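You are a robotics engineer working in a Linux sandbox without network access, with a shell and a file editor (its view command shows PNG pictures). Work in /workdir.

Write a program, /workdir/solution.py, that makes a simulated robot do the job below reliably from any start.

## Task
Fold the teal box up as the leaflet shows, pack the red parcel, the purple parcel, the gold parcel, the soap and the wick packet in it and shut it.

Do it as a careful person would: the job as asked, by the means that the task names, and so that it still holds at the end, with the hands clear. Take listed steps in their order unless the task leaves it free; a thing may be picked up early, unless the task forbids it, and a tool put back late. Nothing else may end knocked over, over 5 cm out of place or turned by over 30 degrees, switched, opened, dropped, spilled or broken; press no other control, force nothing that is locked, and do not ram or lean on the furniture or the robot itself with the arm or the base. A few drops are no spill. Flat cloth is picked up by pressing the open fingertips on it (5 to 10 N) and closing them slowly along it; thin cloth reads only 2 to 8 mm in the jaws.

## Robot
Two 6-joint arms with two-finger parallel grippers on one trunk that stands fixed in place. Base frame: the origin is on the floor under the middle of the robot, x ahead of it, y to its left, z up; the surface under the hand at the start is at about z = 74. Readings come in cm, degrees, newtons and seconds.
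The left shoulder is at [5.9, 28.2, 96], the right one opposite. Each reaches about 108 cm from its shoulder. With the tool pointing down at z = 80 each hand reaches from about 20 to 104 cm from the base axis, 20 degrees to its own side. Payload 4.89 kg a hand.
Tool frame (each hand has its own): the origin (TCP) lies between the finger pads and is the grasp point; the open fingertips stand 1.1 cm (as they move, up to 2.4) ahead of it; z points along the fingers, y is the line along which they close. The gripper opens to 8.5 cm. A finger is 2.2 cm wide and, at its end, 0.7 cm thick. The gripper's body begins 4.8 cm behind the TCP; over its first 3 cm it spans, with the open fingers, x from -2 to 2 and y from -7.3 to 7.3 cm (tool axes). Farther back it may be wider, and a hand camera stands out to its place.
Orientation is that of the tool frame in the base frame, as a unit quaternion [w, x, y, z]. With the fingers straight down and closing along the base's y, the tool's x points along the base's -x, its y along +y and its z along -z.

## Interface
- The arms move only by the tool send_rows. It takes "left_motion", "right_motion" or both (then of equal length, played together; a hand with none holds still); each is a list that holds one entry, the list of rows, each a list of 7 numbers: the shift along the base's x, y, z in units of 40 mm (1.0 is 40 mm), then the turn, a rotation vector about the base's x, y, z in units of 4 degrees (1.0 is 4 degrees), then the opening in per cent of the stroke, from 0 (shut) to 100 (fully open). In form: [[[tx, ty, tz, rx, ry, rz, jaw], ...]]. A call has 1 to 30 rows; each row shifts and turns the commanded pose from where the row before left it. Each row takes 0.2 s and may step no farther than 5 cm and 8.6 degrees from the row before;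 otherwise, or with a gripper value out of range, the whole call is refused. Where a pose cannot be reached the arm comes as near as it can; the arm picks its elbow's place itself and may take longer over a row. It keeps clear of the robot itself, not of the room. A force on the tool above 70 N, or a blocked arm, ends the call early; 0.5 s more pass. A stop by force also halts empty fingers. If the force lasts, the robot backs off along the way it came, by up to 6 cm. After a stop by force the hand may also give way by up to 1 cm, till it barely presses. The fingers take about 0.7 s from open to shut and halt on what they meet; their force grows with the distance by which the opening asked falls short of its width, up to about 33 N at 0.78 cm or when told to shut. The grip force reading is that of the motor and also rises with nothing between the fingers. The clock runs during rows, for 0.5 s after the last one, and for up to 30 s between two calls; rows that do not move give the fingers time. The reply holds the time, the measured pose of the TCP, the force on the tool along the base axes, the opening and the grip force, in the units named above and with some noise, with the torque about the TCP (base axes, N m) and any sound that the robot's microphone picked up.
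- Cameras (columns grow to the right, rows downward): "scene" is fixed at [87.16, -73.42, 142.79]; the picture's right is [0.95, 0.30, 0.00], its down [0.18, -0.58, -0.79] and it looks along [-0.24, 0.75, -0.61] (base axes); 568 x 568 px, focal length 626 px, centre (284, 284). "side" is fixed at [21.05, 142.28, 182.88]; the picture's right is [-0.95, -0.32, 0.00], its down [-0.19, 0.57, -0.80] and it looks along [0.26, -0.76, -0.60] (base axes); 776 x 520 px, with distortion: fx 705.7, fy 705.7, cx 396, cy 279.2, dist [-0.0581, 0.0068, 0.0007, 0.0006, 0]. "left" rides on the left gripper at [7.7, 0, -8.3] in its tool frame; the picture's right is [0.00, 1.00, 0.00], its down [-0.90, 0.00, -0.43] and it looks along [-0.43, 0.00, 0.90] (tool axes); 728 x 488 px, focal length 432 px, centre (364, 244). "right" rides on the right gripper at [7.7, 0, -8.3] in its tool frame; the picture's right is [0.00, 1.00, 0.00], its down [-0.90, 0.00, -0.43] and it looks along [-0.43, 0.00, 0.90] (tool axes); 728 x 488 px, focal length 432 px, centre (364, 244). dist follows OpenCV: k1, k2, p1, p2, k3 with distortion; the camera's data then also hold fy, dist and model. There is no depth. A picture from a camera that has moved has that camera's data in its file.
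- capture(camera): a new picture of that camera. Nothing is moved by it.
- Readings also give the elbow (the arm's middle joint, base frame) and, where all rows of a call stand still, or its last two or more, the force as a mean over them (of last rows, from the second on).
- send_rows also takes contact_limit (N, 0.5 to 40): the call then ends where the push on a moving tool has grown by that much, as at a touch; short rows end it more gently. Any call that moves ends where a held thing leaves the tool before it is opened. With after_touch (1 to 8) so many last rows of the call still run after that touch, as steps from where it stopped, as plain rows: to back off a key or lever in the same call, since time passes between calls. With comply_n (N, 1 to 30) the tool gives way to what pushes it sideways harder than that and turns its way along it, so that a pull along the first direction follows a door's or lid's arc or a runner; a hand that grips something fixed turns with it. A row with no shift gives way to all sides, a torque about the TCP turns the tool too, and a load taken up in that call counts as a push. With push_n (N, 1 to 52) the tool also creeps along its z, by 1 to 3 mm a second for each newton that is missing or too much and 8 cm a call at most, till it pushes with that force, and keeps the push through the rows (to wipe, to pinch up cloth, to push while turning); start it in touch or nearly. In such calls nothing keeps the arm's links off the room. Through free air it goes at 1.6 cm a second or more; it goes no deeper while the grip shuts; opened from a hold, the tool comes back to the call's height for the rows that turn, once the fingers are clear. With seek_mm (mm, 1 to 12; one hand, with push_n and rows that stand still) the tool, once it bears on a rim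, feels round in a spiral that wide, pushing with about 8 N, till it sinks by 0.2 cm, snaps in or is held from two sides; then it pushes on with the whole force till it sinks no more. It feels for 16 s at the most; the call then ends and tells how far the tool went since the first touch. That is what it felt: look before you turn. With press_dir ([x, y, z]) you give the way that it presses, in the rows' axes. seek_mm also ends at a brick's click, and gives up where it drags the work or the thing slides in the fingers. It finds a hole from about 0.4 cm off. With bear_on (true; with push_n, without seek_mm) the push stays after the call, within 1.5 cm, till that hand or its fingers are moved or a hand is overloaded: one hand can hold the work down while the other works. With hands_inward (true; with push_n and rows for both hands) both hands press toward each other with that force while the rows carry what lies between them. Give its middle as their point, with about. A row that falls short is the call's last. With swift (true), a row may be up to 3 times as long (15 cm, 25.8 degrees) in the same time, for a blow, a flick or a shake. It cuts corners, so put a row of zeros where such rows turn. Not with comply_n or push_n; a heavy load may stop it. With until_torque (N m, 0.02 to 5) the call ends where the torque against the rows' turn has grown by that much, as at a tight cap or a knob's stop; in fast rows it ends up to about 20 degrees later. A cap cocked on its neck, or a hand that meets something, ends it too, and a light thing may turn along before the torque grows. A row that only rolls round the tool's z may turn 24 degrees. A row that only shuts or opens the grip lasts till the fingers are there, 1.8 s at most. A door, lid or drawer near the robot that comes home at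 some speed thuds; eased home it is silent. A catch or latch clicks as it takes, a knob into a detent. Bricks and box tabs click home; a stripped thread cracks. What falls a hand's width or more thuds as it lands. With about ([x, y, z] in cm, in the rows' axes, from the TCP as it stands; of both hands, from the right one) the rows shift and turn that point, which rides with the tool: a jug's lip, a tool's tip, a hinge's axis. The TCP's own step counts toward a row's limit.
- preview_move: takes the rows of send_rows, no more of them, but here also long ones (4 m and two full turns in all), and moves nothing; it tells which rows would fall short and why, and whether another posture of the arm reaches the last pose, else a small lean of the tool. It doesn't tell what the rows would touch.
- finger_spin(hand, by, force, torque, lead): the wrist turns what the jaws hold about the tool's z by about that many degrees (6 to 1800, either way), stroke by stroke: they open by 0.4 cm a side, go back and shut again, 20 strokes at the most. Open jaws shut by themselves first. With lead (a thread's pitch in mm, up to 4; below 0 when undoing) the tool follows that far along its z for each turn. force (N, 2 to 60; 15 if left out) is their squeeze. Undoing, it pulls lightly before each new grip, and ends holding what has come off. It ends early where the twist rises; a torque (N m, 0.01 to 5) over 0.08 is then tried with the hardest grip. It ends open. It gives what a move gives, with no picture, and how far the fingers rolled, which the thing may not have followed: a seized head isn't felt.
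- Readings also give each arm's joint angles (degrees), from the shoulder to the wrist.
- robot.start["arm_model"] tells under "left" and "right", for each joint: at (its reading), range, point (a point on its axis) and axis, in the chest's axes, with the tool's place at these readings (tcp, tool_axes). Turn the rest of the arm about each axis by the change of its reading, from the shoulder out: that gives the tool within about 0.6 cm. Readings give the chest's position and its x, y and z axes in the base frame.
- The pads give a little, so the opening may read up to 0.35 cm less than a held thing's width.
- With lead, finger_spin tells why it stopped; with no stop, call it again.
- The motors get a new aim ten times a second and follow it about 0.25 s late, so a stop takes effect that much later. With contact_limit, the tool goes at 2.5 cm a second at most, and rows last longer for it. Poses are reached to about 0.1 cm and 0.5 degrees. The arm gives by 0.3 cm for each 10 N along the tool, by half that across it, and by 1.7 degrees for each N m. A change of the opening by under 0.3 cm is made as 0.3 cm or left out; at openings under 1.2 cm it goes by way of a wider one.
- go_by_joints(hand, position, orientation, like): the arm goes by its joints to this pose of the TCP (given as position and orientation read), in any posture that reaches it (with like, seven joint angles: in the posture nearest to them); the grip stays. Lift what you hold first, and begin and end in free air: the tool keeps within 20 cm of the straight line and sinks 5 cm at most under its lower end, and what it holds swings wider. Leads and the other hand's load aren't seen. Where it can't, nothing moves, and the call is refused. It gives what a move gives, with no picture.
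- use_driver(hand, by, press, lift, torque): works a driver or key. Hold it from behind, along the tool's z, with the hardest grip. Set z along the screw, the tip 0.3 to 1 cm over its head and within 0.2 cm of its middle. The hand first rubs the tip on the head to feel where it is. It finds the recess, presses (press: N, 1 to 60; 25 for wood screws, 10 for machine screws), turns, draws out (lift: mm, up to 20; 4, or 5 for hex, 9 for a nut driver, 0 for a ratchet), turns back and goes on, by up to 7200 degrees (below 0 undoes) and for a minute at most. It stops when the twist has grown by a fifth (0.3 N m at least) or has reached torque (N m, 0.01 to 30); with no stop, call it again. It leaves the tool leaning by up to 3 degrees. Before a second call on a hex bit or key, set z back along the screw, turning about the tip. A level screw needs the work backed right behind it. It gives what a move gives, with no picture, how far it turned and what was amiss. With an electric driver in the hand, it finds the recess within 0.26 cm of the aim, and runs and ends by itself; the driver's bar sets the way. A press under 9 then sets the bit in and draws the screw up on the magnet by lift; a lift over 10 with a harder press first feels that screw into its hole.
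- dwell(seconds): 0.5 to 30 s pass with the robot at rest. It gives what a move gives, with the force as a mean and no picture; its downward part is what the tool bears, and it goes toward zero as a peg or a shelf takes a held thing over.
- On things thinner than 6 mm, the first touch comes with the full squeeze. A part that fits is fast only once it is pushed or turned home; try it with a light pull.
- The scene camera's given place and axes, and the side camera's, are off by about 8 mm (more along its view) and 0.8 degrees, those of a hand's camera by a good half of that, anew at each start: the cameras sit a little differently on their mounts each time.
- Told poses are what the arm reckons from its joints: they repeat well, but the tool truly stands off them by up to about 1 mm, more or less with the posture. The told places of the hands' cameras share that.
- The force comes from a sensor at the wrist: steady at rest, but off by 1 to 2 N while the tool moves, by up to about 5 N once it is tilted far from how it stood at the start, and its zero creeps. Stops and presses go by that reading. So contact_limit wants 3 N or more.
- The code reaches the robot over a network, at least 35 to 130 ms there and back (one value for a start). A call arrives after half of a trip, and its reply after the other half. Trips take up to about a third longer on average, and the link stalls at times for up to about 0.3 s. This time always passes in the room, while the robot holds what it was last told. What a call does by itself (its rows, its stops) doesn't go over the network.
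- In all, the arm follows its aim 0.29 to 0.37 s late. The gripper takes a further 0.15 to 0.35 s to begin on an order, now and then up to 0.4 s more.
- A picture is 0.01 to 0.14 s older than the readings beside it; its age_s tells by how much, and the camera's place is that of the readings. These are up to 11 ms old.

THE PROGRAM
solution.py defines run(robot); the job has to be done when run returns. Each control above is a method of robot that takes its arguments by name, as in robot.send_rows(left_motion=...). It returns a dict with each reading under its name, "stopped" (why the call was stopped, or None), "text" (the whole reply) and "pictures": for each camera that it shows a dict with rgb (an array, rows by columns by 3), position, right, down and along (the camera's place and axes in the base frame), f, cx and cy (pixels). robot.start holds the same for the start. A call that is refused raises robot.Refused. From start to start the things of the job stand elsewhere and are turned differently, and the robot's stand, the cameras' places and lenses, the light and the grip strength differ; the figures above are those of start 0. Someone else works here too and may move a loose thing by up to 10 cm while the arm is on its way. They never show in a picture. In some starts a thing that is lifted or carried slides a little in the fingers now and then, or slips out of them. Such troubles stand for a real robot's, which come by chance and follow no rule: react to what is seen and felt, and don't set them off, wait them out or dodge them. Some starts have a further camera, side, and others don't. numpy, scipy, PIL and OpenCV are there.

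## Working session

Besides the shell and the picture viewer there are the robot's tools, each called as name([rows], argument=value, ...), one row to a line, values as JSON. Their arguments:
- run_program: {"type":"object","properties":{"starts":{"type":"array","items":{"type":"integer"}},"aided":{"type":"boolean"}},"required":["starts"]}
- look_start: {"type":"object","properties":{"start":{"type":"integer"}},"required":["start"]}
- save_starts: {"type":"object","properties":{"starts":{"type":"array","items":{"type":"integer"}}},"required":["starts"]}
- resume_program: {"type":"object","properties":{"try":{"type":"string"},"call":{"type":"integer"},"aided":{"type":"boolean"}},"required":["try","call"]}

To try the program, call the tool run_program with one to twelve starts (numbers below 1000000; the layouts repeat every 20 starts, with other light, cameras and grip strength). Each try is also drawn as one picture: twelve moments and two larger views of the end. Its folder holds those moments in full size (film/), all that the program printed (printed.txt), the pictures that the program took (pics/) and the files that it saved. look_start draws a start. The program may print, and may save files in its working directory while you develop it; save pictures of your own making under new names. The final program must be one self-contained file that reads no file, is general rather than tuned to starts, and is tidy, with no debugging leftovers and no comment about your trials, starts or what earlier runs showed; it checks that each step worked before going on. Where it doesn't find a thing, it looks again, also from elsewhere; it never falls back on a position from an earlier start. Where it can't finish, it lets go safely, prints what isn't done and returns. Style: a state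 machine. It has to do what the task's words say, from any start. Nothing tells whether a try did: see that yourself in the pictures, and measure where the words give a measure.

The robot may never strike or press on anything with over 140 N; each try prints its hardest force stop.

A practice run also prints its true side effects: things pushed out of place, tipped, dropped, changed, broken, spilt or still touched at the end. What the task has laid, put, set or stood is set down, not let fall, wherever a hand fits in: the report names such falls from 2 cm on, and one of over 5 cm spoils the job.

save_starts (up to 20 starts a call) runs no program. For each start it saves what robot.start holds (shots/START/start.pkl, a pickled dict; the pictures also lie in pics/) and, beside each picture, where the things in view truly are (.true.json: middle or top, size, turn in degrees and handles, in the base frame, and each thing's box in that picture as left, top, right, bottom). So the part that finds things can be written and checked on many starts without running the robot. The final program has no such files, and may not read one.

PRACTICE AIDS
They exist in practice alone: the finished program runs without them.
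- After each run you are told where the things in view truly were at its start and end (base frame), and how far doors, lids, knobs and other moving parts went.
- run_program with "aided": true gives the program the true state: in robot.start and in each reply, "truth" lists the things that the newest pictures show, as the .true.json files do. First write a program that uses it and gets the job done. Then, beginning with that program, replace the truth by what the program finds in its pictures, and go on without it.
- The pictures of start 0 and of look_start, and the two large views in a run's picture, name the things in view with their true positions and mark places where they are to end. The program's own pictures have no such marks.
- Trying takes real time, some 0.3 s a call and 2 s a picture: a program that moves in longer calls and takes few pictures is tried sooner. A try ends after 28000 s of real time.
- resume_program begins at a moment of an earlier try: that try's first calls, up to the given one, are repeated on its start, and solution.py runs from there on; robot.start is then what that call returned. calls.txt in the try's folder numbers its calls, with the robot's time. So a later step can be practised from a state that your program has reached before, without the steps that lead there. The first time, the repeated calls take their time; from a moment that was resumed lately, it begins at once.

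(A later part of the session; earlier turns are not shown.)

```bash
cd /workdir && wc -l src/*.py && ls runs | tail -20
```

```text
  230 src/a_base.py
   65 src/b_blank.py
  221 src/c_vision.py
   77 src/d_items.py
   56 src/e_room.py
   65 src/f_paths.py
  193 src/g_hands.py
  380 src/h_job.py
   14 src/z_run.py
 1301 total
032_start1
033_start22
033_start25
033_start31
033_start38
034_start40
034_start41
034_start45
035_start41
036_start41
037_start41
038_start41
039_start41
040_start41
041_start42
042_start42
043_start42
044_start47
044_start50
044_start55
```

```bash
cd /workdir && cat src/a_base.py src/b_blank.py
```

```text
"""Fold the teal mailer box, pack five things in it and shut it.

Lengths are in cm, angles in degrees, forces in N.  Moves are written in the
box frame: its origin is on the table under the middle of the box floor, u runs
along the front wall away from the robot, v runs toward the lid and z is up.
"""
import contextlib
import math
import re

import cv2
import numpy as np
from scipy.optimize import least_squares
from scipy.spatial.transform import Rotation

LEFT, RIGHT = HANDS = ('left', 'right')
X, Y, Z = np.eye(3)
TABLE = 74.0


class Trouble(Exception):
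    """A step did not do what it should."""


class OutOfReach(Trouble):
    """An arm fell short of a pose."""


# --------------------------------------------------------------------- geometry

def vec(*parts):
    return np.array(parts, float)


def unit(v):
    return np.asarray(v, float) / np.linalg.norm(v)


def cos_sin(angle):
    return math.cos(math.radians(angle)), math.sin(math.radians(angle))


def rot(axis, angle):
    return Rotation.from_rotvec(unit(axis) * math.radians(angle)).as_matrix()


def wrap(angle, period=360):
    return (angle + period / 2) % period - period / 2


def down(yaw=0, tilt=0, toward=0):
    """Tool pointing down, rolled by yaw, its tip then swung toward a bearing."""
    bearing = vec(*cos_sin(toward), 0)
    return rot(np.cross(bearing, Z), tilt) @ rot(Z, yaw) @ np.diag([-1., 1., -1.])


class Frame:
    """An upright frame, given by its origin and yaw in the base frame."""

    def __init__(self, origin, yaw):
        self.origin, self.yaw, self.axes = np.array(origin, float), yaw, rot(Z, yaw)

    def to_base(self, points):
        return self.origin + np.asarray(points, float) @ self.axes.T

    def from_base(self, points):
        return (np.asarray(points, float) - self.origin) @ self.axes


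# ------------------------------------------------------------------ the gripper

STROKE = 8.5
TIP = vec(0, 0, 2.36)
SHUT_FINGERS = np.array([[x, y * half, z] for x in (-1.1, 1.1) for y in (-1, 1)
                         for half, z in ((0.7, 2.36), (1.5, 1.46))])


def tip_length(opening):
    """How far the fingertips stand ahead of the TCP."""
    return float(np.interp(opening, [0, 2, 4, 6, 8.5], [2.36, 2.33, 2.15, 1.85, 1.15]))


def fingertip(opening, side):
    """Corners of one open fingertip in the tool frame."""
    return np.array([[x, side * (opening / 2 + y), tip_length(opening)]
                     for x in (-1.1, 1.1) for y in (0, 0.7)])


def at(point, turn, offset=TIP, opening=0):
    """Waypoint that puts the tool point `offset` on `point`."""
    return np.asarray(point, float) - turn @ offset, turn, opening


def touching(point, normal, turn, gap=0):
    """Waypoint that rests the shut fingers on a plane, centred on `point`."""
    depth = np.max(-((SHUT_FINGERS - TIP) @ turn.T) @ normal)
    return at(point + normal * (depth + gap), turn)


def shifted(waypoint, shift):
    return (waypoint[0] + np.asarray(shift, float), *waypoint[1:])


def between(start, waypoints, step, swing):
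    """The waypoints, with as many others put in as keep each shift and turn within step and swing."""
    (position, turn, _), path = start, []
    for goal, goal_turn, opening in waypoints:
        shift, twist = goal - position, Rotation.from_matrix(goal_turn @ turn.T).as_rotvec()
        count = math.ceil(max(1, np.linalg.norm(shift) / step, np.degrees(np.linalg.norm(twist)) / swing))
        path += [(position + shift * share, Rotation.from_rotvec(twist * share).as_matrix() @ turn, opening)
                 for share in np.arange(1, count + 1) / count]
        position, turn = goal, goal_turn
    return path


# --------------------------------------------------------------------- the arms

SHOULDERS = {LEFT: vec(6, 42, 96), RIGHT: vec(6, -42, 96)}
WRIST, REACH = 26, 90


def overreach(hand, tips, turn):
    """By how much the wrist would lie beyond the arm's easy reach (base frame)."""
    return np.linalg.norm(tips - WRIST * turn[:, 2] - SHOULDERS[hand], axis=-1) - REACH


def cramp(hand, tips, turn):
    """By how much the wrist would come nearer to the shoulder than the elbow can fold (base frame)."""
    return 32 - np.linalg.norm(tips - WRIST * turn[:, 2] - SHOULDERS[hand] * (1, 2 / 3, 1), axis=-1)


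class Arms:
    """Turns waypoints (position, turn, opening) in the box frame into rows."""

    GIVE = 0.034

    def __init__(self, robot):
        self.robot, self.reading = robot, robot.start
        self.frame = Frame((0, 0, 0), 0)
        self.aims, self.openings, self.clicks = {}, {}, 0
        for hand in HANDS:
            self.settle(hand)
            width = min(STROKE, self.reading[hand + '_grip_width'])
            self.openings[hand] = width if width > 0.3 else 0

    def measured(self, hand):
        w, x, y, z = self.reading[hand + '_orientation']
        return (np.array(self.reading[hand + '_position'], float),
                Rotation.from_quat([x, y, z, w]).as_matrix())

    def settle(self, hand):
        """Take the measured pose as the one that the next rows start from."""
        self.aims[hand] = self.measured(hand)

    def position(self, hand):
        return self.frame.from_base(self.measured(hand)[0])

    def grips(self, hand):
        return self.openings[hand] > 3 and self.reading[hand + '_grip_force'] > 1

    def aim(self, hand, shift=(0, 0, 0)):
        position, turn = self.aims[hand]
        return self.frame.from_base(position) + shift, self.frame.axes.T @ turn, self.openings[hand]

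    def force(self, hand):
        force = self.reading.get(hand + '_mean force') or self.reading[hand + '_force']
        return self.frame.axes.T @ np.array(force, float)

    def leaning(self, hand, waypoint, pivot=TIP):
        """The waypoint, leant about a tool point toward the shoulder as far as the reach needs."""
        position, turn, opening = waypoint
        point = position + turn @ pivot
        axis = np.cross(point - self.frame.from_base(SHOULDERS[hand]), Z)
        for _ in range(40):
            if overreach(hand, self.frame.to_base(position + turn @ TIP), self.frame.axes @ turn) < 0:
                break
            position, turn, _ = at(point, rot(axis, 1) @ turn, pivot)
        return position, turn, opening

    def poses(self, hand, path, step, swing):
        path = [self.leaning(hand, waypoint) for waypoint in between(self.aim(hand), path, step, swing)]
        return between(self.aim(hand), path, 4.9, 8.5)

    def rows(self, hand, poses):
        rows = []
        for position, turn, opening in poses:
            position, turn = self.frame.to_base(position), self.frame.axes @ turn
            last_position, last_turn = self.aims[hand]
            twist = Rotation.from_matrix(turn @ last_turn.T).as_rotvec(degrees=True)
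            jaw = np.clip(100 * opening / STROKE, 0, 100)
            rows.append([float(value) for value in (*(position - last_position) / 4, *twist / 4, jaw)])
            self.aims[hand], self.openings[hand] = (position, turn), opening
        return rows

    def go(self, paths, step=4.5, swing=8.0, wait=0.0, carrying=False, **options):
        """Play the paths {hand: waypoints} together; tell whether a touch or a slip ended them."""
        poses = {hand: self.poses(hand, path, step, swing) for hand, path in paths.items()}
        count = max(map(len, poses.values())) + round(wait / 0.2)
        poses = {hand: path + path[-1:] * (count - len(path)) for hand, path in poses.items()}
        done = 0
        while done < count:
            motions = {hand + '_motion': [self.rows(hand, path[done:done + 30])] for hand, path in poses.items()}
            self.reading = self.robot.send_rows(**motions, **options)
            stop, text = self.reading['stopped'], self.reading['text']
            self.clicks += sum(line.count('click') for line in text.split('\n') if line.startswith('heard'))
            if stop or 'out of reach' in text or 'push_n' in options:
                for hand in paths:
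                    self.settle(hand)
            if not stop:
                if 'out of reach' in text:
                    raise OutOfReach('a pose is out of reach')
                done += 30
            elif 'held thing' in stop and not carrying:
                row = re.search(r'row (\d+)', stop)
                done += max(1, int(row.group(1)) - 1) if row else 30
            elif 'held thing' in stop or 'as was asked' in stop:
                return True
            else:
                raise Trouble(stop)
        return False

    def move(self, hand, *waypoints, **options):
        return self.go({hand: waypoints}, **options)

    def travel(self, paths, **options):
        """Move through free air and come to rest."""
        stopped = self.go(paths, wait=0.4, **options)
        for hand in paths:
            self.settle(hand)
        return stopped


# -------------------------------------------------------------------- the blank

CARD = 0.28
SIDES = {'far': 1, 'near': -1}


class Panel:
    """A stiff part of the blank, as it lies flat: it leaves its hinge along `out`."""

    def __init__(self, parent, out, hinge, outline):
        self.parent, self.outline = parent, np.array(outline, float)
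        self.out = vec(*out, 0)
        self.hinge = self.out * hinge + Z * CARD / 2
        self.length = max(self.outline @ out) - hinge

    def point(self, along, radius):
        """A point of the outer face: its u or v along the hinge, and its distance from the hinge."""
        return self.hinge * (1, 1, 0) + self.out * radius + np.abs(np.cross(self.out, Z)) * along


def both_halves(half):
    return half + [(-u, v) for u, v in reversed(half)]


def blank_panels():
    panels = {
        'floor': Panel(None, (0, 1), 0, both_halves([(12.2, -10.15), (12.2, 10.16)])),
        'front': Panel('floor', (0, -1), 10.15, both_halves([(12.3, -10.15), (12.3, -15.05)])),
        'top': Panel('front', (0, -1), 15.05, both_halves([(11.9, -15.05), (11.9, -15.76)])),
        'inner': Panel('top', (0, -1), 15.76, both_halves(
            [(11.9, -15.76), (11.6, -20.47), (8.5, -20.47), (8.3, -20.82), (5.3, -20.82), (5.1, -20.47)])),
        'back': Panel('floor', (0, 1), 10.16, both_halves([(12.15, 10.16), (12.15, 15.04)])),
        'lid': Panel('back', (0, 1), 15.04, both_halves([(11.84, 15.04), (11.84, 34.3)])),
        'flap': Panel('lid', (0, 1), 34.3, both_halves([(11.3, 34.3), (10.2, 38.42)])),
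    }
    for name, sign in SIDES.items():
        def half(*outline):
            return [(sign * u, v) for u, v in outline]
        side = name + ' side'
        panels[side] = Panel('floor', (sign, 0), 12.2,
                             half((12.2, -9.75), (17.05, -9.75), (17.05, 9.75), (12.2, 9.75)))
        panels[name + ' front ear'] = Panel(side, (0, -1), 9.75, half(
            (12.45, -9.75), (16.9, -9.75), (16.9, -14.1), (15.85, -15.85), (12.45, -15.85)))
        panels[name + ' back ear'] = Panel(side, (0, 1), 9.75, half(
            (12.45, 9.75), (16.9, 9.75), (16.9, 13.7), (15.9, 15.45), (12.45, 15.45)))
        panels[name + ' wing'] = Panel('lid', (sign, 0), 11.84, half(
            (11.84, 15.7), (13.0, 15.95), (14.0, 16.9), (15.0, 18.3), (15.9, 20.2), (15.9, 32.05), (11.84, 33.65)))
    return panels


PANELS = blank_panels()


def panel_poses(folds):
    """Turn and shift of each panel for the fold angles {panel: angle}."""
    poses = {None: (np.eye(3), np.zeros(3))}
    for name, panel in PANELS.items():
        turn, shift = poses[panel.parent]
        if folds.get(name):
            fold = rot(np.cross(panel.out, Z), folds[name])
            turn, shift = turn @ fold, shift + turn @ (panel.hinge - fold @ panel.hinge)
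        poses[name] = turn, shift
    return poses
```

```bash
cd /workdir && cat src/h_job.py src/z_run.py
```

```text
# ---------------------------------------------------------------------- the job

LEFT_PRESS, RIGHT_PRESS, LID_PRESS = down(0, 35, -90), down(90, 15, 90), down(0, 35, 90)
SEATING, TUCKING = down(0, 20, -90), down(0, 35, 0)

# Where a hand's camera looks from: a first place and turn, and a second in case that fails.
FRONT_VIEW = RIGHT, [(0, -19, 28, down(90)), (-6, -24, 44, down(70))]
SIDE_VIEW = RIGHT, [(-29, -8, 28, TUCKING), (-26, -22, 34, down(35, 30, 35))]
BACK_VIEW = LEFT, [(0, 23, 28, down(-90)), (-6, 30, 44, down(-70))]
LID_VIEW = LEFT, [(0, 42, 30, down(-90)), (-6, 46, 46, down(-70))]
WALL_TOP = vec(0, -9.9, 5.3)


def mirrored(*lines):
    return [((sign * u0, v0), (sign * u1, v1)) for (u0, v0), (u1, v1) in lines for sign in (1, -1)]


# What each half of the job needs: poses within reach, lines free for the fingers, spots over the table.
FRONT_STAGE = {
    'reach': [(RIGHT, (19, -3.5, 4), down()), (RIGHT, (17.5, -13, 4), down()),
              (LEFT, (0, 1, 0), LEFT_PRESS), (LEFT, (-3.5, -9, 6), SEATING)],
    'room': [*mirrored(((18.8, -6), (18.8, -1)), ((17, -12), (17, -14))), ((0, -22.2), (5, -22.2))],
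    'support': [(0, 1), (-3.5, -10)]}
BACK_STAGE = {
    'reach': [(LEFT, (17.5, 13, 4), down()), (LEFT, (17.7, 26, 4), down()), (LEFT, (0, 40, 4), down(-90)),
              (LEFT, (-7, -2, 6), down()), (LEFT, (10.5, -1, 14), STRADDLING),
              (RIGHT, (0, 24, 0), LID_PRESS), (RIGHT, (7, -2, 6), down()), (RIGHT, (4.5, 6, 6), down()),
              (RIGHT, (-17, -3, 14), TUCKING)],
    'room': [*mirrored(((17, 12), (17, 14)), ((18.2, 22), (18.2, 28))), ((-2.5, 40.2), (2.5, 40.2))],
    'support': [(0, 24), (-7, -4), (-7, 6)]}


class Job(Hands):
    """The states of the job: each does one step, checks it, and names the next."""

    def __init__(self, robot):
        super().__init__(robot)
        self.waiting, self.room, self.seen = list(self.items), None, None

    # Looking

    def look(self, view, *folds, earlier=()):
        """Find the box anew and measure those folds."""
        hand, cameras = view
        known, pictures = dict(self.box.values), list(earlier)
        for *camera, turn in cameras:
            with contextlib.suppress(OutOfReach):
                self.fly({hand: raised(self.view(hand, vec(*camera), turn), self.box.surface())})
            self.seen = self.picture(hand)
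            pictures.append(self.seen)
            for moved in (False, True):
                self.box.values = dict(known)
                if moved:
                    self.box.search(pictures, 14, 36)
                for name in folds:
                    self.box.scan(pictures, name)
                if self.box.fit(pictures, folds) > 0.6:
                    self.arms.frame = self.box.frame()
                    return [self.box.values[name] for name in folds]
        self.box.values = known
        raise Trouble('the box does not look as it should')

    def spot_item(self, item, pictures, misfit, level=0, within=math.inf):
        """Take the item's place from its best sighting, if that is good enough."""
        sightings = [sighting for picture in pictures for sighting in item.sightings(picture, level)
                     if item.place is None or np.linalg.norm(sighting[1] - item.place) < within]
        best = min(sightings, key=lambda sighting: sighting[0], default=None)
        if best is None or best[0] > misfit:
            return False
        _, item.place, item.yaw = best
        return True

    def look_round(self, items, pictures):
        """Look over the table, from one place after another, till all these items are found."""
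        missing = [item for item in items if not self.spot_item(item, pictures, 0.2)]
        for u, v, yaw in ((6, 24, 0), (-18, 40, 0), (6, 46, 20), (-18, 14, -20)):
            if missing:
                self.fly({LEFT: self.view(LEFT, vec(u, v + 14, 42), down(-yaw)),
                          RIGHT: self.view(RIGHT, vec(u, -v + 4, 42), down(yaw))})
                pictures += [self.picture(hand) for hand in HANDS]
                missing = [item for item in missing if not self.spot_item(item, pictures[-2:], 0.2)]
        for item in missing:
            if not self.spot_item(item, pictures, 0.45):
                raise Trouble('the %s is not to be seen' % item.name)

    def take_hold(self, hand, spot, turn, stages):
        """Hold the box down at that spot, after sliding it to where the coming stages have reach and room."""
        if self.holds(hand, spot):
            return
        looking = {LEFT: FRONT_VIEW, RIGHT: BACK_VIEW}[hand]
        self.park(hand)
        self.look(looking)
        for _ in range(3):
            shift = self.room.best_shift(self.box, self.waiting, stages)
            if np.linalg.norm(shift) < 1.2:
                break
            self.drag(hand, vec(0, 5, CARD), {LEFT: LEFT_PRESS, RIGHT: RIGHT_PRESS}[hand],
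                      self.arms.frame.axes.T @ shift, 10)
            self.box.values.update(x=self.box.values['x'] + shift[0], y=self.box.values['y'] + shift[1])
            self.arms.frame = self.box.frame()
            self.look(looking)
        self.hold(hand, spot, turn)

    def fold_ears(self, view, end, top, least):
        """Turn in both ears of one end, till they are seen to rest at the least angle."""
        for attempt in range(4):
            self.look(view)
            ears = {side: '%s %s ear' % (side, end) for side in SIDES}
            angles = {side: self.box.ear_angle(self.seen, ear) for side, ear in ears.items()}
            if min(angles.values()) >= least:
                return
            for side, ear in ears.items():
                if angles[side] < least:
                    self.fold_ear(view[0], SIDES[side], {'front': -1, 'back': 1}[end], top + 3 * attempt)
                    self.box.values[ear] = 90
        raise Trouble('a %s ear does not stay in' % end)

    # States

    def survey(self):
        """Find the blank, the items and the free table, and learn from the blank how the cameras sit."""
        def pictures_from(left, right):
            self.fly({LEFT: self.view(LEFT, *left), RIGHT: self.view(RIGHT, *right)})
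            return [self.picture(hand) for hand in HANDS]

        mounts = list(self.mounts.values())
        self.arms.frame = Frame((0, 0, TABLE), 0)
        pictures = pictures_from(*((vec(55, y, 50), down(0, 15, 180)) for y in (22, -22)))
        self.box = Box(68, 0)
        self.box.search(pictures, 36, 60)
        self.box.fit(pictures, (), mounts)
        self.arms.frame = self.box.frame()
        pictures += pictures_from((vec(-2, 48, 45), down(-90, 15, 90)), (vec(-2, -36, 45), down(90, 15, -90)))
        pictures += pictures_from((vec(-16, 30, 30), down()), (vec(-16, -12, 30), down()))
        if self.box.fit(pictures, (), mounts) < 0.8:
            raise Trouble('the flat box is not to be seen')
        self.arms.frame = self.box.frame()
        self.look_round(self.items, pictures)
        self.room = Room(pictures, self.box, self.items)
        return self.fold_sides

    def hold_front_stage(self):
        self.take_hold(LEFT, vec(0, 1, CARD), LEFT_PRESS, (FRONT_STAGE, BACK_STAGE))

    def fold_sides(self):
        """Both sides must stand by themselves, or the front wall would miss their ears."""
        self.hold_front_stage()
        for _ in range(4):
            angles = dict(zip(SIDES, self.look(FRONT_VIEW, 'far side', 'near side')))
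            low = [side for side in SIDES if angles[side] < 79]
            if not low:
                return self.fold_front_ears
            for side in low:
                self.fold_short(RIGHT, side + ' side', -3.5, down(), Y, 162 if angles[side] > 60 else 157, 11, 2.95, 0.9)
                self.box.values.update({side + ' side': 87, side + ' front ear': -17, side + ' back ear': -17})
        raise Trouble('a side does not stay up')

    def fold_front_ears(self):
        self.hold_front_stage()
        self.fold_ears(FRONT_VIEW, 'front', 155, 77)
        return self.fold_front_wall

    def fold_front_wall(self):
        """Raise the front wall and roll the inner wall over the ears till its tabs click into the floor."""
        arms = self.arms
        self.hold_front_stage()
        self.raise_long(RIGHT, vec(2.5, FRONT_HINGE, 0), -Y, FRONT_LENGTH, 0, down(90), 1.0)
        turn = down(90, 5, 90)
        upright = [at(vec(3, FRONT_HINGE - 10.2 * c - 1.2, 10.2 * s - 1), turn)
                   for c, s in map(cos_sin, (60, 70, 80, 90, 95))]
        arms.move(RIGHT, *upright, step=0.8, wait=0.4)
        arms.move(RIGHT, *(on_inner_wall(3, slope, np.interp(slope, [-10, 65], [3.1, 4.0]), turn)
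                           for slope in (70, 60, 45, 30, 15, 0, -10)), step=0.5, wait=0.4)

        self.holding[LEFT] = None
        arms.travel({LEFT: [arms.aim(LEFT, vec(0, 1, 5)), at((-3.5, -1, 10), LEFT_PRESS),
                            on_inner_wall(-3.5, 0, 3.0, LEFT_PRESS, 2)]}, step=2)
        arms.move(LEFT, on_inner_wall(-3.5, -18, 3.0, LEFT_PRESS), step=0.5, wait=0.4)

        def backing(u, radius, gap):
            return on_panel('front', u, radius, {'front': 90}, down(90, 10, 90), gap)

        arms.travel({RIGHT: [arms.aim(RIGHT, vec(0, -0.5, 2.5)), backing(3, 8, 2), backing(-3.5, 3.3, 2)]}, step=1.5)
        arms.move(RIGHT, backing(-3.5, 3.3, 0), step=0.5, wait=0.4)
        arms.move(LEFT, *(on_inner_wall(-3.5, slope, radius, LEFT_PRESS) for slope, radius in
                          ((-30, 3.5), (-45, 3.9), (-55, 4.2), (-65, 4.3))), step=0.4, wait=0.4)
        arms.clicks = 0
        for v, z, give in ((3.0, 0.85, 0), (2.0, 1.15, 0.6), (1.0, 1.45, 1.0), (0.35, 1.45, 1.3)):
            arms.go({LEFT: [at((-3.5, FRONT_HINGE + v, z), LEFT_PRESS)], RIGHT: [backing(-3.5, 3.3, -give)]},
                    step=0.2, wait=0.4)
        arms.travel({LEFT: [on_inner_wall(-3.5, -90, 3.0, LEFT_PRESS, 3)], RIGHT: [backing(-3.5, 3.3, 3)]}, step=0.4)
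        self.box.values.update(front=90, top=90, inner=90)
        return self.seat_front_wall

    def seat_front_wall(self):
        self.look(FRONT_VIEW, 'front')
        self.fly({LEFT: at((-3.5, FRONT_HINGE + 1, 7), SEATING), RIGHT: at((-4, -26, 18), down(90))})
        self.arms.move(LEFT, at((-3.5, FRONT_HINGE + 1, 4.1), SEATING), step=0.3, wait=2)
        self.arms.travel({LEFT: [at((-3.5, FRONT_HINGE + 1, 8), SEATING)]}, step=2)
        if self.arms.clicks < 2:
            raise Trouble('the tabs have not clicked home')
        return self.fold_back_ears

    def hold_back_stage(self):
        self.take_hold(RIGHT, vec(0, -1, CARD), RIGHT_PRESS, (BACK_STAGE,))

    def fold_back_ears(self):
        self.hold_back_stage()
        self.fold_ears(BACK_VIEW, 'back', 165, 90)
        return self.raise_back_wall

    def swing_back_wall(self, wait):
        """Stand the back wall up by the lid, and ease it back to where it stays by itself."""
        now, = self.look(LID_VIEW, 'back')
        length = LID_LENGTH + PANELS['flap'].length * (self.box.values['flap'] < 45)
        self.raise_long(LEFT, PANELS['back'].point(0, 0), Y, length, now, down(-90), 1.5)
        path = [on_panel('lid', 0, length - inset, lid_folds(back, 12), down(-90, lean, -90))
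                for back, inset, lean in ((50, 6.8, 25), (70, 8, 15), (85, 9, 10), (90, 9, 10))]
        self.arms.move(LEFT, *path, step=1.2, wait=wait)
        low = on_panel('lid', 0, length - 5.5, lid_folds(28, 5), down(-90, 25, -90), 1)
        self.arms.travel({LEFT: [*path[::-1], low, shifted(low, vec(0, 5, 4))]}, step=1.5)
        self.box.values['back'] = 36
        if self.look(LID_VIEW, 'back')[0] < 22:
            raise Trouble('the back wall has not come up')

    def raise_back_wall(self):
        self.hold_back_stage()
        self.swing_back_wall(1)
        return self.lay_lid_open

    def lay_lid_open(self):
        """The back wall sags till the lid is shut; laid flat, the lid is out of the way of the packing."""
        self.hold_back_stage()
        self.press(LEFT, vec(0, 25, CARD), down(0, 10, 90), 8, guard=12)
        self.arms.move(LEFT, self.arms.aim(LEFT), wait=5)
        self.box.values['back'] = 0
        self.arms.travel({LEFT: [self.arms.aim(LEFT, Z * 12)]}, step=2)
        if self.look(LID_VIEW, 'back')[0] > 15:
            raise Trouble('the lid does not stay open')
        return self.pack

    def pack(self):
        """Put the next item in its slot.  After a mishap, the ones packed before it are looked at again."""
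        item = self.waiting[0]
        hand = LEFT if self.arms.frame.from_base(item.place)[1] > 12 else RIGHT
        self.park(OTHER[hand])
        self.close_in(hand, item)
        if not self.in_slot(item):
            rest, self.waiting = self.waiting, [item, *(other for other in self.items if other is not item)]
            self.carry(hand, item)
            self.waiting = rest
        self.waiting.pop(0)
        return self.pack if self.waiting else self.fold_lid_edges

    def grip_turn(self, item):
        return down(wrap(item.yaw - self.arms.frame.yaw + 90 * item.by_ends, 180))

    def item_top(self, item):
        return self.arms.frame.from_base(item.place) + Z * item.size[2]

    def in_slot(self, item):
        return np.linalg.norm((self.item_top(item) - item.slot)[:2]) < 0.8 and abs(self.grip_turn(item)[0, 0]) < 0.15

    def close_in(self, hand, item):
        """Bring the open fingers over the item, with a look at each stage, since it may have been moved."""
        distance = 16
        for _ in range(10):
            top, turn = self.item_top(item), self.grip_turn(item)
            self.fly({hand: self.hover(hand, top, turn, distance, item.width + 1.7)})
            if not self.spot_item(item, [self.picture(hand)], 0.3, within=14):
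                if distance > 16:
                    self.look_round([item], [])
                distance = 16 if distance != 16 else 30
            elif self.in_slot(item) or distance == 4 and np.linalg.norm(self.item_top(item) - top) < 1.0:
                return
            else:
                distance = 4 if distance <= 16 else 16
        raise Trouble('the %s is not found at rest' % item.name)

    def carry(self, hand, item):
        """Take the item, set it down in its slot and see that it lies there."""
        arms, turn, origin = self.arms, self.grip_turn(item), self.arms.frame.from_base(item.place)
        gripping = at(self.item_top(item) - Z * GRIP_DEPTH, turn, Z * tip_length(item.width), item.width + 1.7)
        arms.travel({hand: [shifted(gripping, Z * 2.6)]})
        if arms.move(hand, gripping, contact_limit=4):
            raise Trouble('the fingers met something beside the %s' % item.name)
        arms.move(hand, (*gripping[:2], item.squeezed), wait=0.8)
        if not arms.grips(hand):
            raise Trouble('the fingers missed the %s' % item.name)
        placing = down(-90 if turn[1, 0] > 0 else 90)
        if not self.set_down(hand, item, item.slot, placing):
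            self.set_down(hand, item, origin, turn)
            raise Trouble('something lies in the slot of the %s' % item.name)
        self.open_fingers(hand)
        self.fly({hand: self.hover(hand, item.slot, placing, 20, arms.openings[hand])})
        if not (self.spot_item(item, [self.picture(hand)], 0.3, CARD, within=5) and self.in_slot(item)):
            raise Trouble('the %s does not lie in its slot' % item.name)

    def fold_lid_edges(self):
        """Fold wings and flap.  The near wing is left springy: its rub on the side wall keeps the lid shut."""
        self.park(LEFT)
        self.look(FRONT_VIEW)
        self.hold(RIGHT, vec(0, 24, CARD), LID_PRESS, guard=7)
        self.box.values.update(back=0, lid=0)
        creases = {'far wing': (26, down(), -Y, 172, 6, 101, 90), 'near wing': (26, down(), -Y, 90, 0.4, 41, 28),
                   'flap': (0, down(-90), X, 175, 8, 103, 96)}
        for _ in range(4):
            angles = dict(zip(creases, self.look(LID_VIEW, *creases)))
            low = [name for name in creases if angles[name] < creases[name][-1]]
            if not low:
                return self.bring_lid_up
            for name in low:
                spot, turn, along, top, wait, rest, _ = creases[name]
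                self.fold_short(LEFT, name, spot, turn, along, top, wait, 2.6, 0.8)
                self.box.values[name] = rest
        raise Trouble('the flap or a wing does not keep its crease')

    def hold_front_wall(self):
        if not self.holds(RIGHT, WALL_TOP):
            self.look(FRONT_VIEW)
            self.hold(RIGHT, WALL_TOP, down(90, 8, 90), 12)

    def bring_lid_up(self):
        self.park(LEFT)
        self.hold_front_wall()
        self.swing_back_wall(3)
        return self.shut_lid

    def shut_lid(self):
        """The left hand brings the lid down by its far edge while the right one tucks the springy wing in."""
        arms = self.arms
        self.hold_front_wall()
        turn = straddle_turn(28)
        behind = straddling(25, 0, 18, 13.2, turn, 1.5)
        self.fly({LEFT: shifted(behind, vec(0, 4, 4))})
        arms.move(LEFT, behind, *(straddling(back, lid, radius, 13.2, turn) for back, lid, radius in (
            (35, 0, 17), (50, 8, 16.5), (70, 12, 16), (85, 15, 14.5), (90, 20, 14), (90, 28, 14))), step=1.2)
        arms.move(LEFT, straddling(90, 28, 14, 11.98, turn), step=0.5, wait=5)
        self.box.values.update(back=90, lid=28)
        self.look(FRONT_VIEW)
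        if abs(sum(self.look(SIDE_VIEW, 'back', 'lid', earlier=[self.seen])) - 118) > 10:
            raise Trouble('the lid has not come along')
        arms.move(LEFT, straddling(90, 28, 14, 11.98, turn), step=0.5)

        def on_wing(lid, wing):
            return on_panel('near wing', 29.5, 3.0, lid_folds(90, lid, wing), TUCKING)

        arms.travel({RIGHT: [shifted(on_wing(28, 10), vec(-2.5, 0, 4)), on_wing(28, 10)]}, step=3)
        arms.move(RIGHT, *(on_wing(28, wing) for wing in (25, 40, 55, 70, 85, 95, 108)), step=0.5, wait=0.4)
        for lid in (36, 44, 52):
            arms.go({LEFT: [straddling(90, lid, 13.5, 11.98, straddle_turn(lid))], RIGHT: [on_wing(lid, 108)]},
                    step=0.5, wait=0.4)
        arms.travel({RIGHT: [arms.aim(RIGHT, vec(-3, 0, 0)), arms.aim(RIGHT, vec(-4, -18, 6))]}, step=2)

        def on_lid(u, lid, gap=0):
            return on_panel('lid', u, 14, lid_folds(90, lid), down(-90, 25, -90), gap)

        arms.move(LEFT, straddling(90, 53, 13.5, 13, straddle_turn(52)), straddling(90, 55, 14, 12.5, on_lid(0, 0)[1]),
                  on_lid(5, 58), on_lid(0, 60), step=0.7)
        arms.move(LEFT, *(on_lid(0, lid) for lid in (70, 80, 85, 92)), step=0.5, wait=5)
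        arms.travel({LEFT: [on_lid(0, 90, 3)]}, step=0.5)
        self.box.values.update({'back': 90, 'lid': 90, 'near wing': 90})
        self.park(LEFT)
        self.look(FRONT_VIEW, 'back', 'lid', 'near wing')
        back, lid, wing = self.look(SIDE_VIEW, 'back', 'lid', 'near wing', earlier=[self.seen])
        if back + lid < 177 or wing < 80:
            raise Trouble('the lid does not stay shut')
        return None

    def let_go(self):
        """Set down whatever is held, and lift both hands off."""
        for hand in HANDS:
            self.arms.settle(hand)
            self.holding[hand] = None
            if self.arms.grips(hand):
                self.arms.move(hand, self.arms.aim(hand, -Z * self.arms.position(hand)[2]), contact_limit=4)
                self.open_fingers(hand)
        self.arms.travel({hand: [self.arms.aim(hand, Z * 6)] for hand in HANDS}, step=1.5)


def run(robot):
    job = Job(robot)
    state, failures = job.survey, 0
    while state:
        try:
            state, failures = state(), 0
        except (Trouble, robot.Refused) as trouble:
            failures += 1
            job.let_go()
            if failures == 3:
                print('Not done, from "%s" on: %s' % (state.__name__, trouble))
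                return
```

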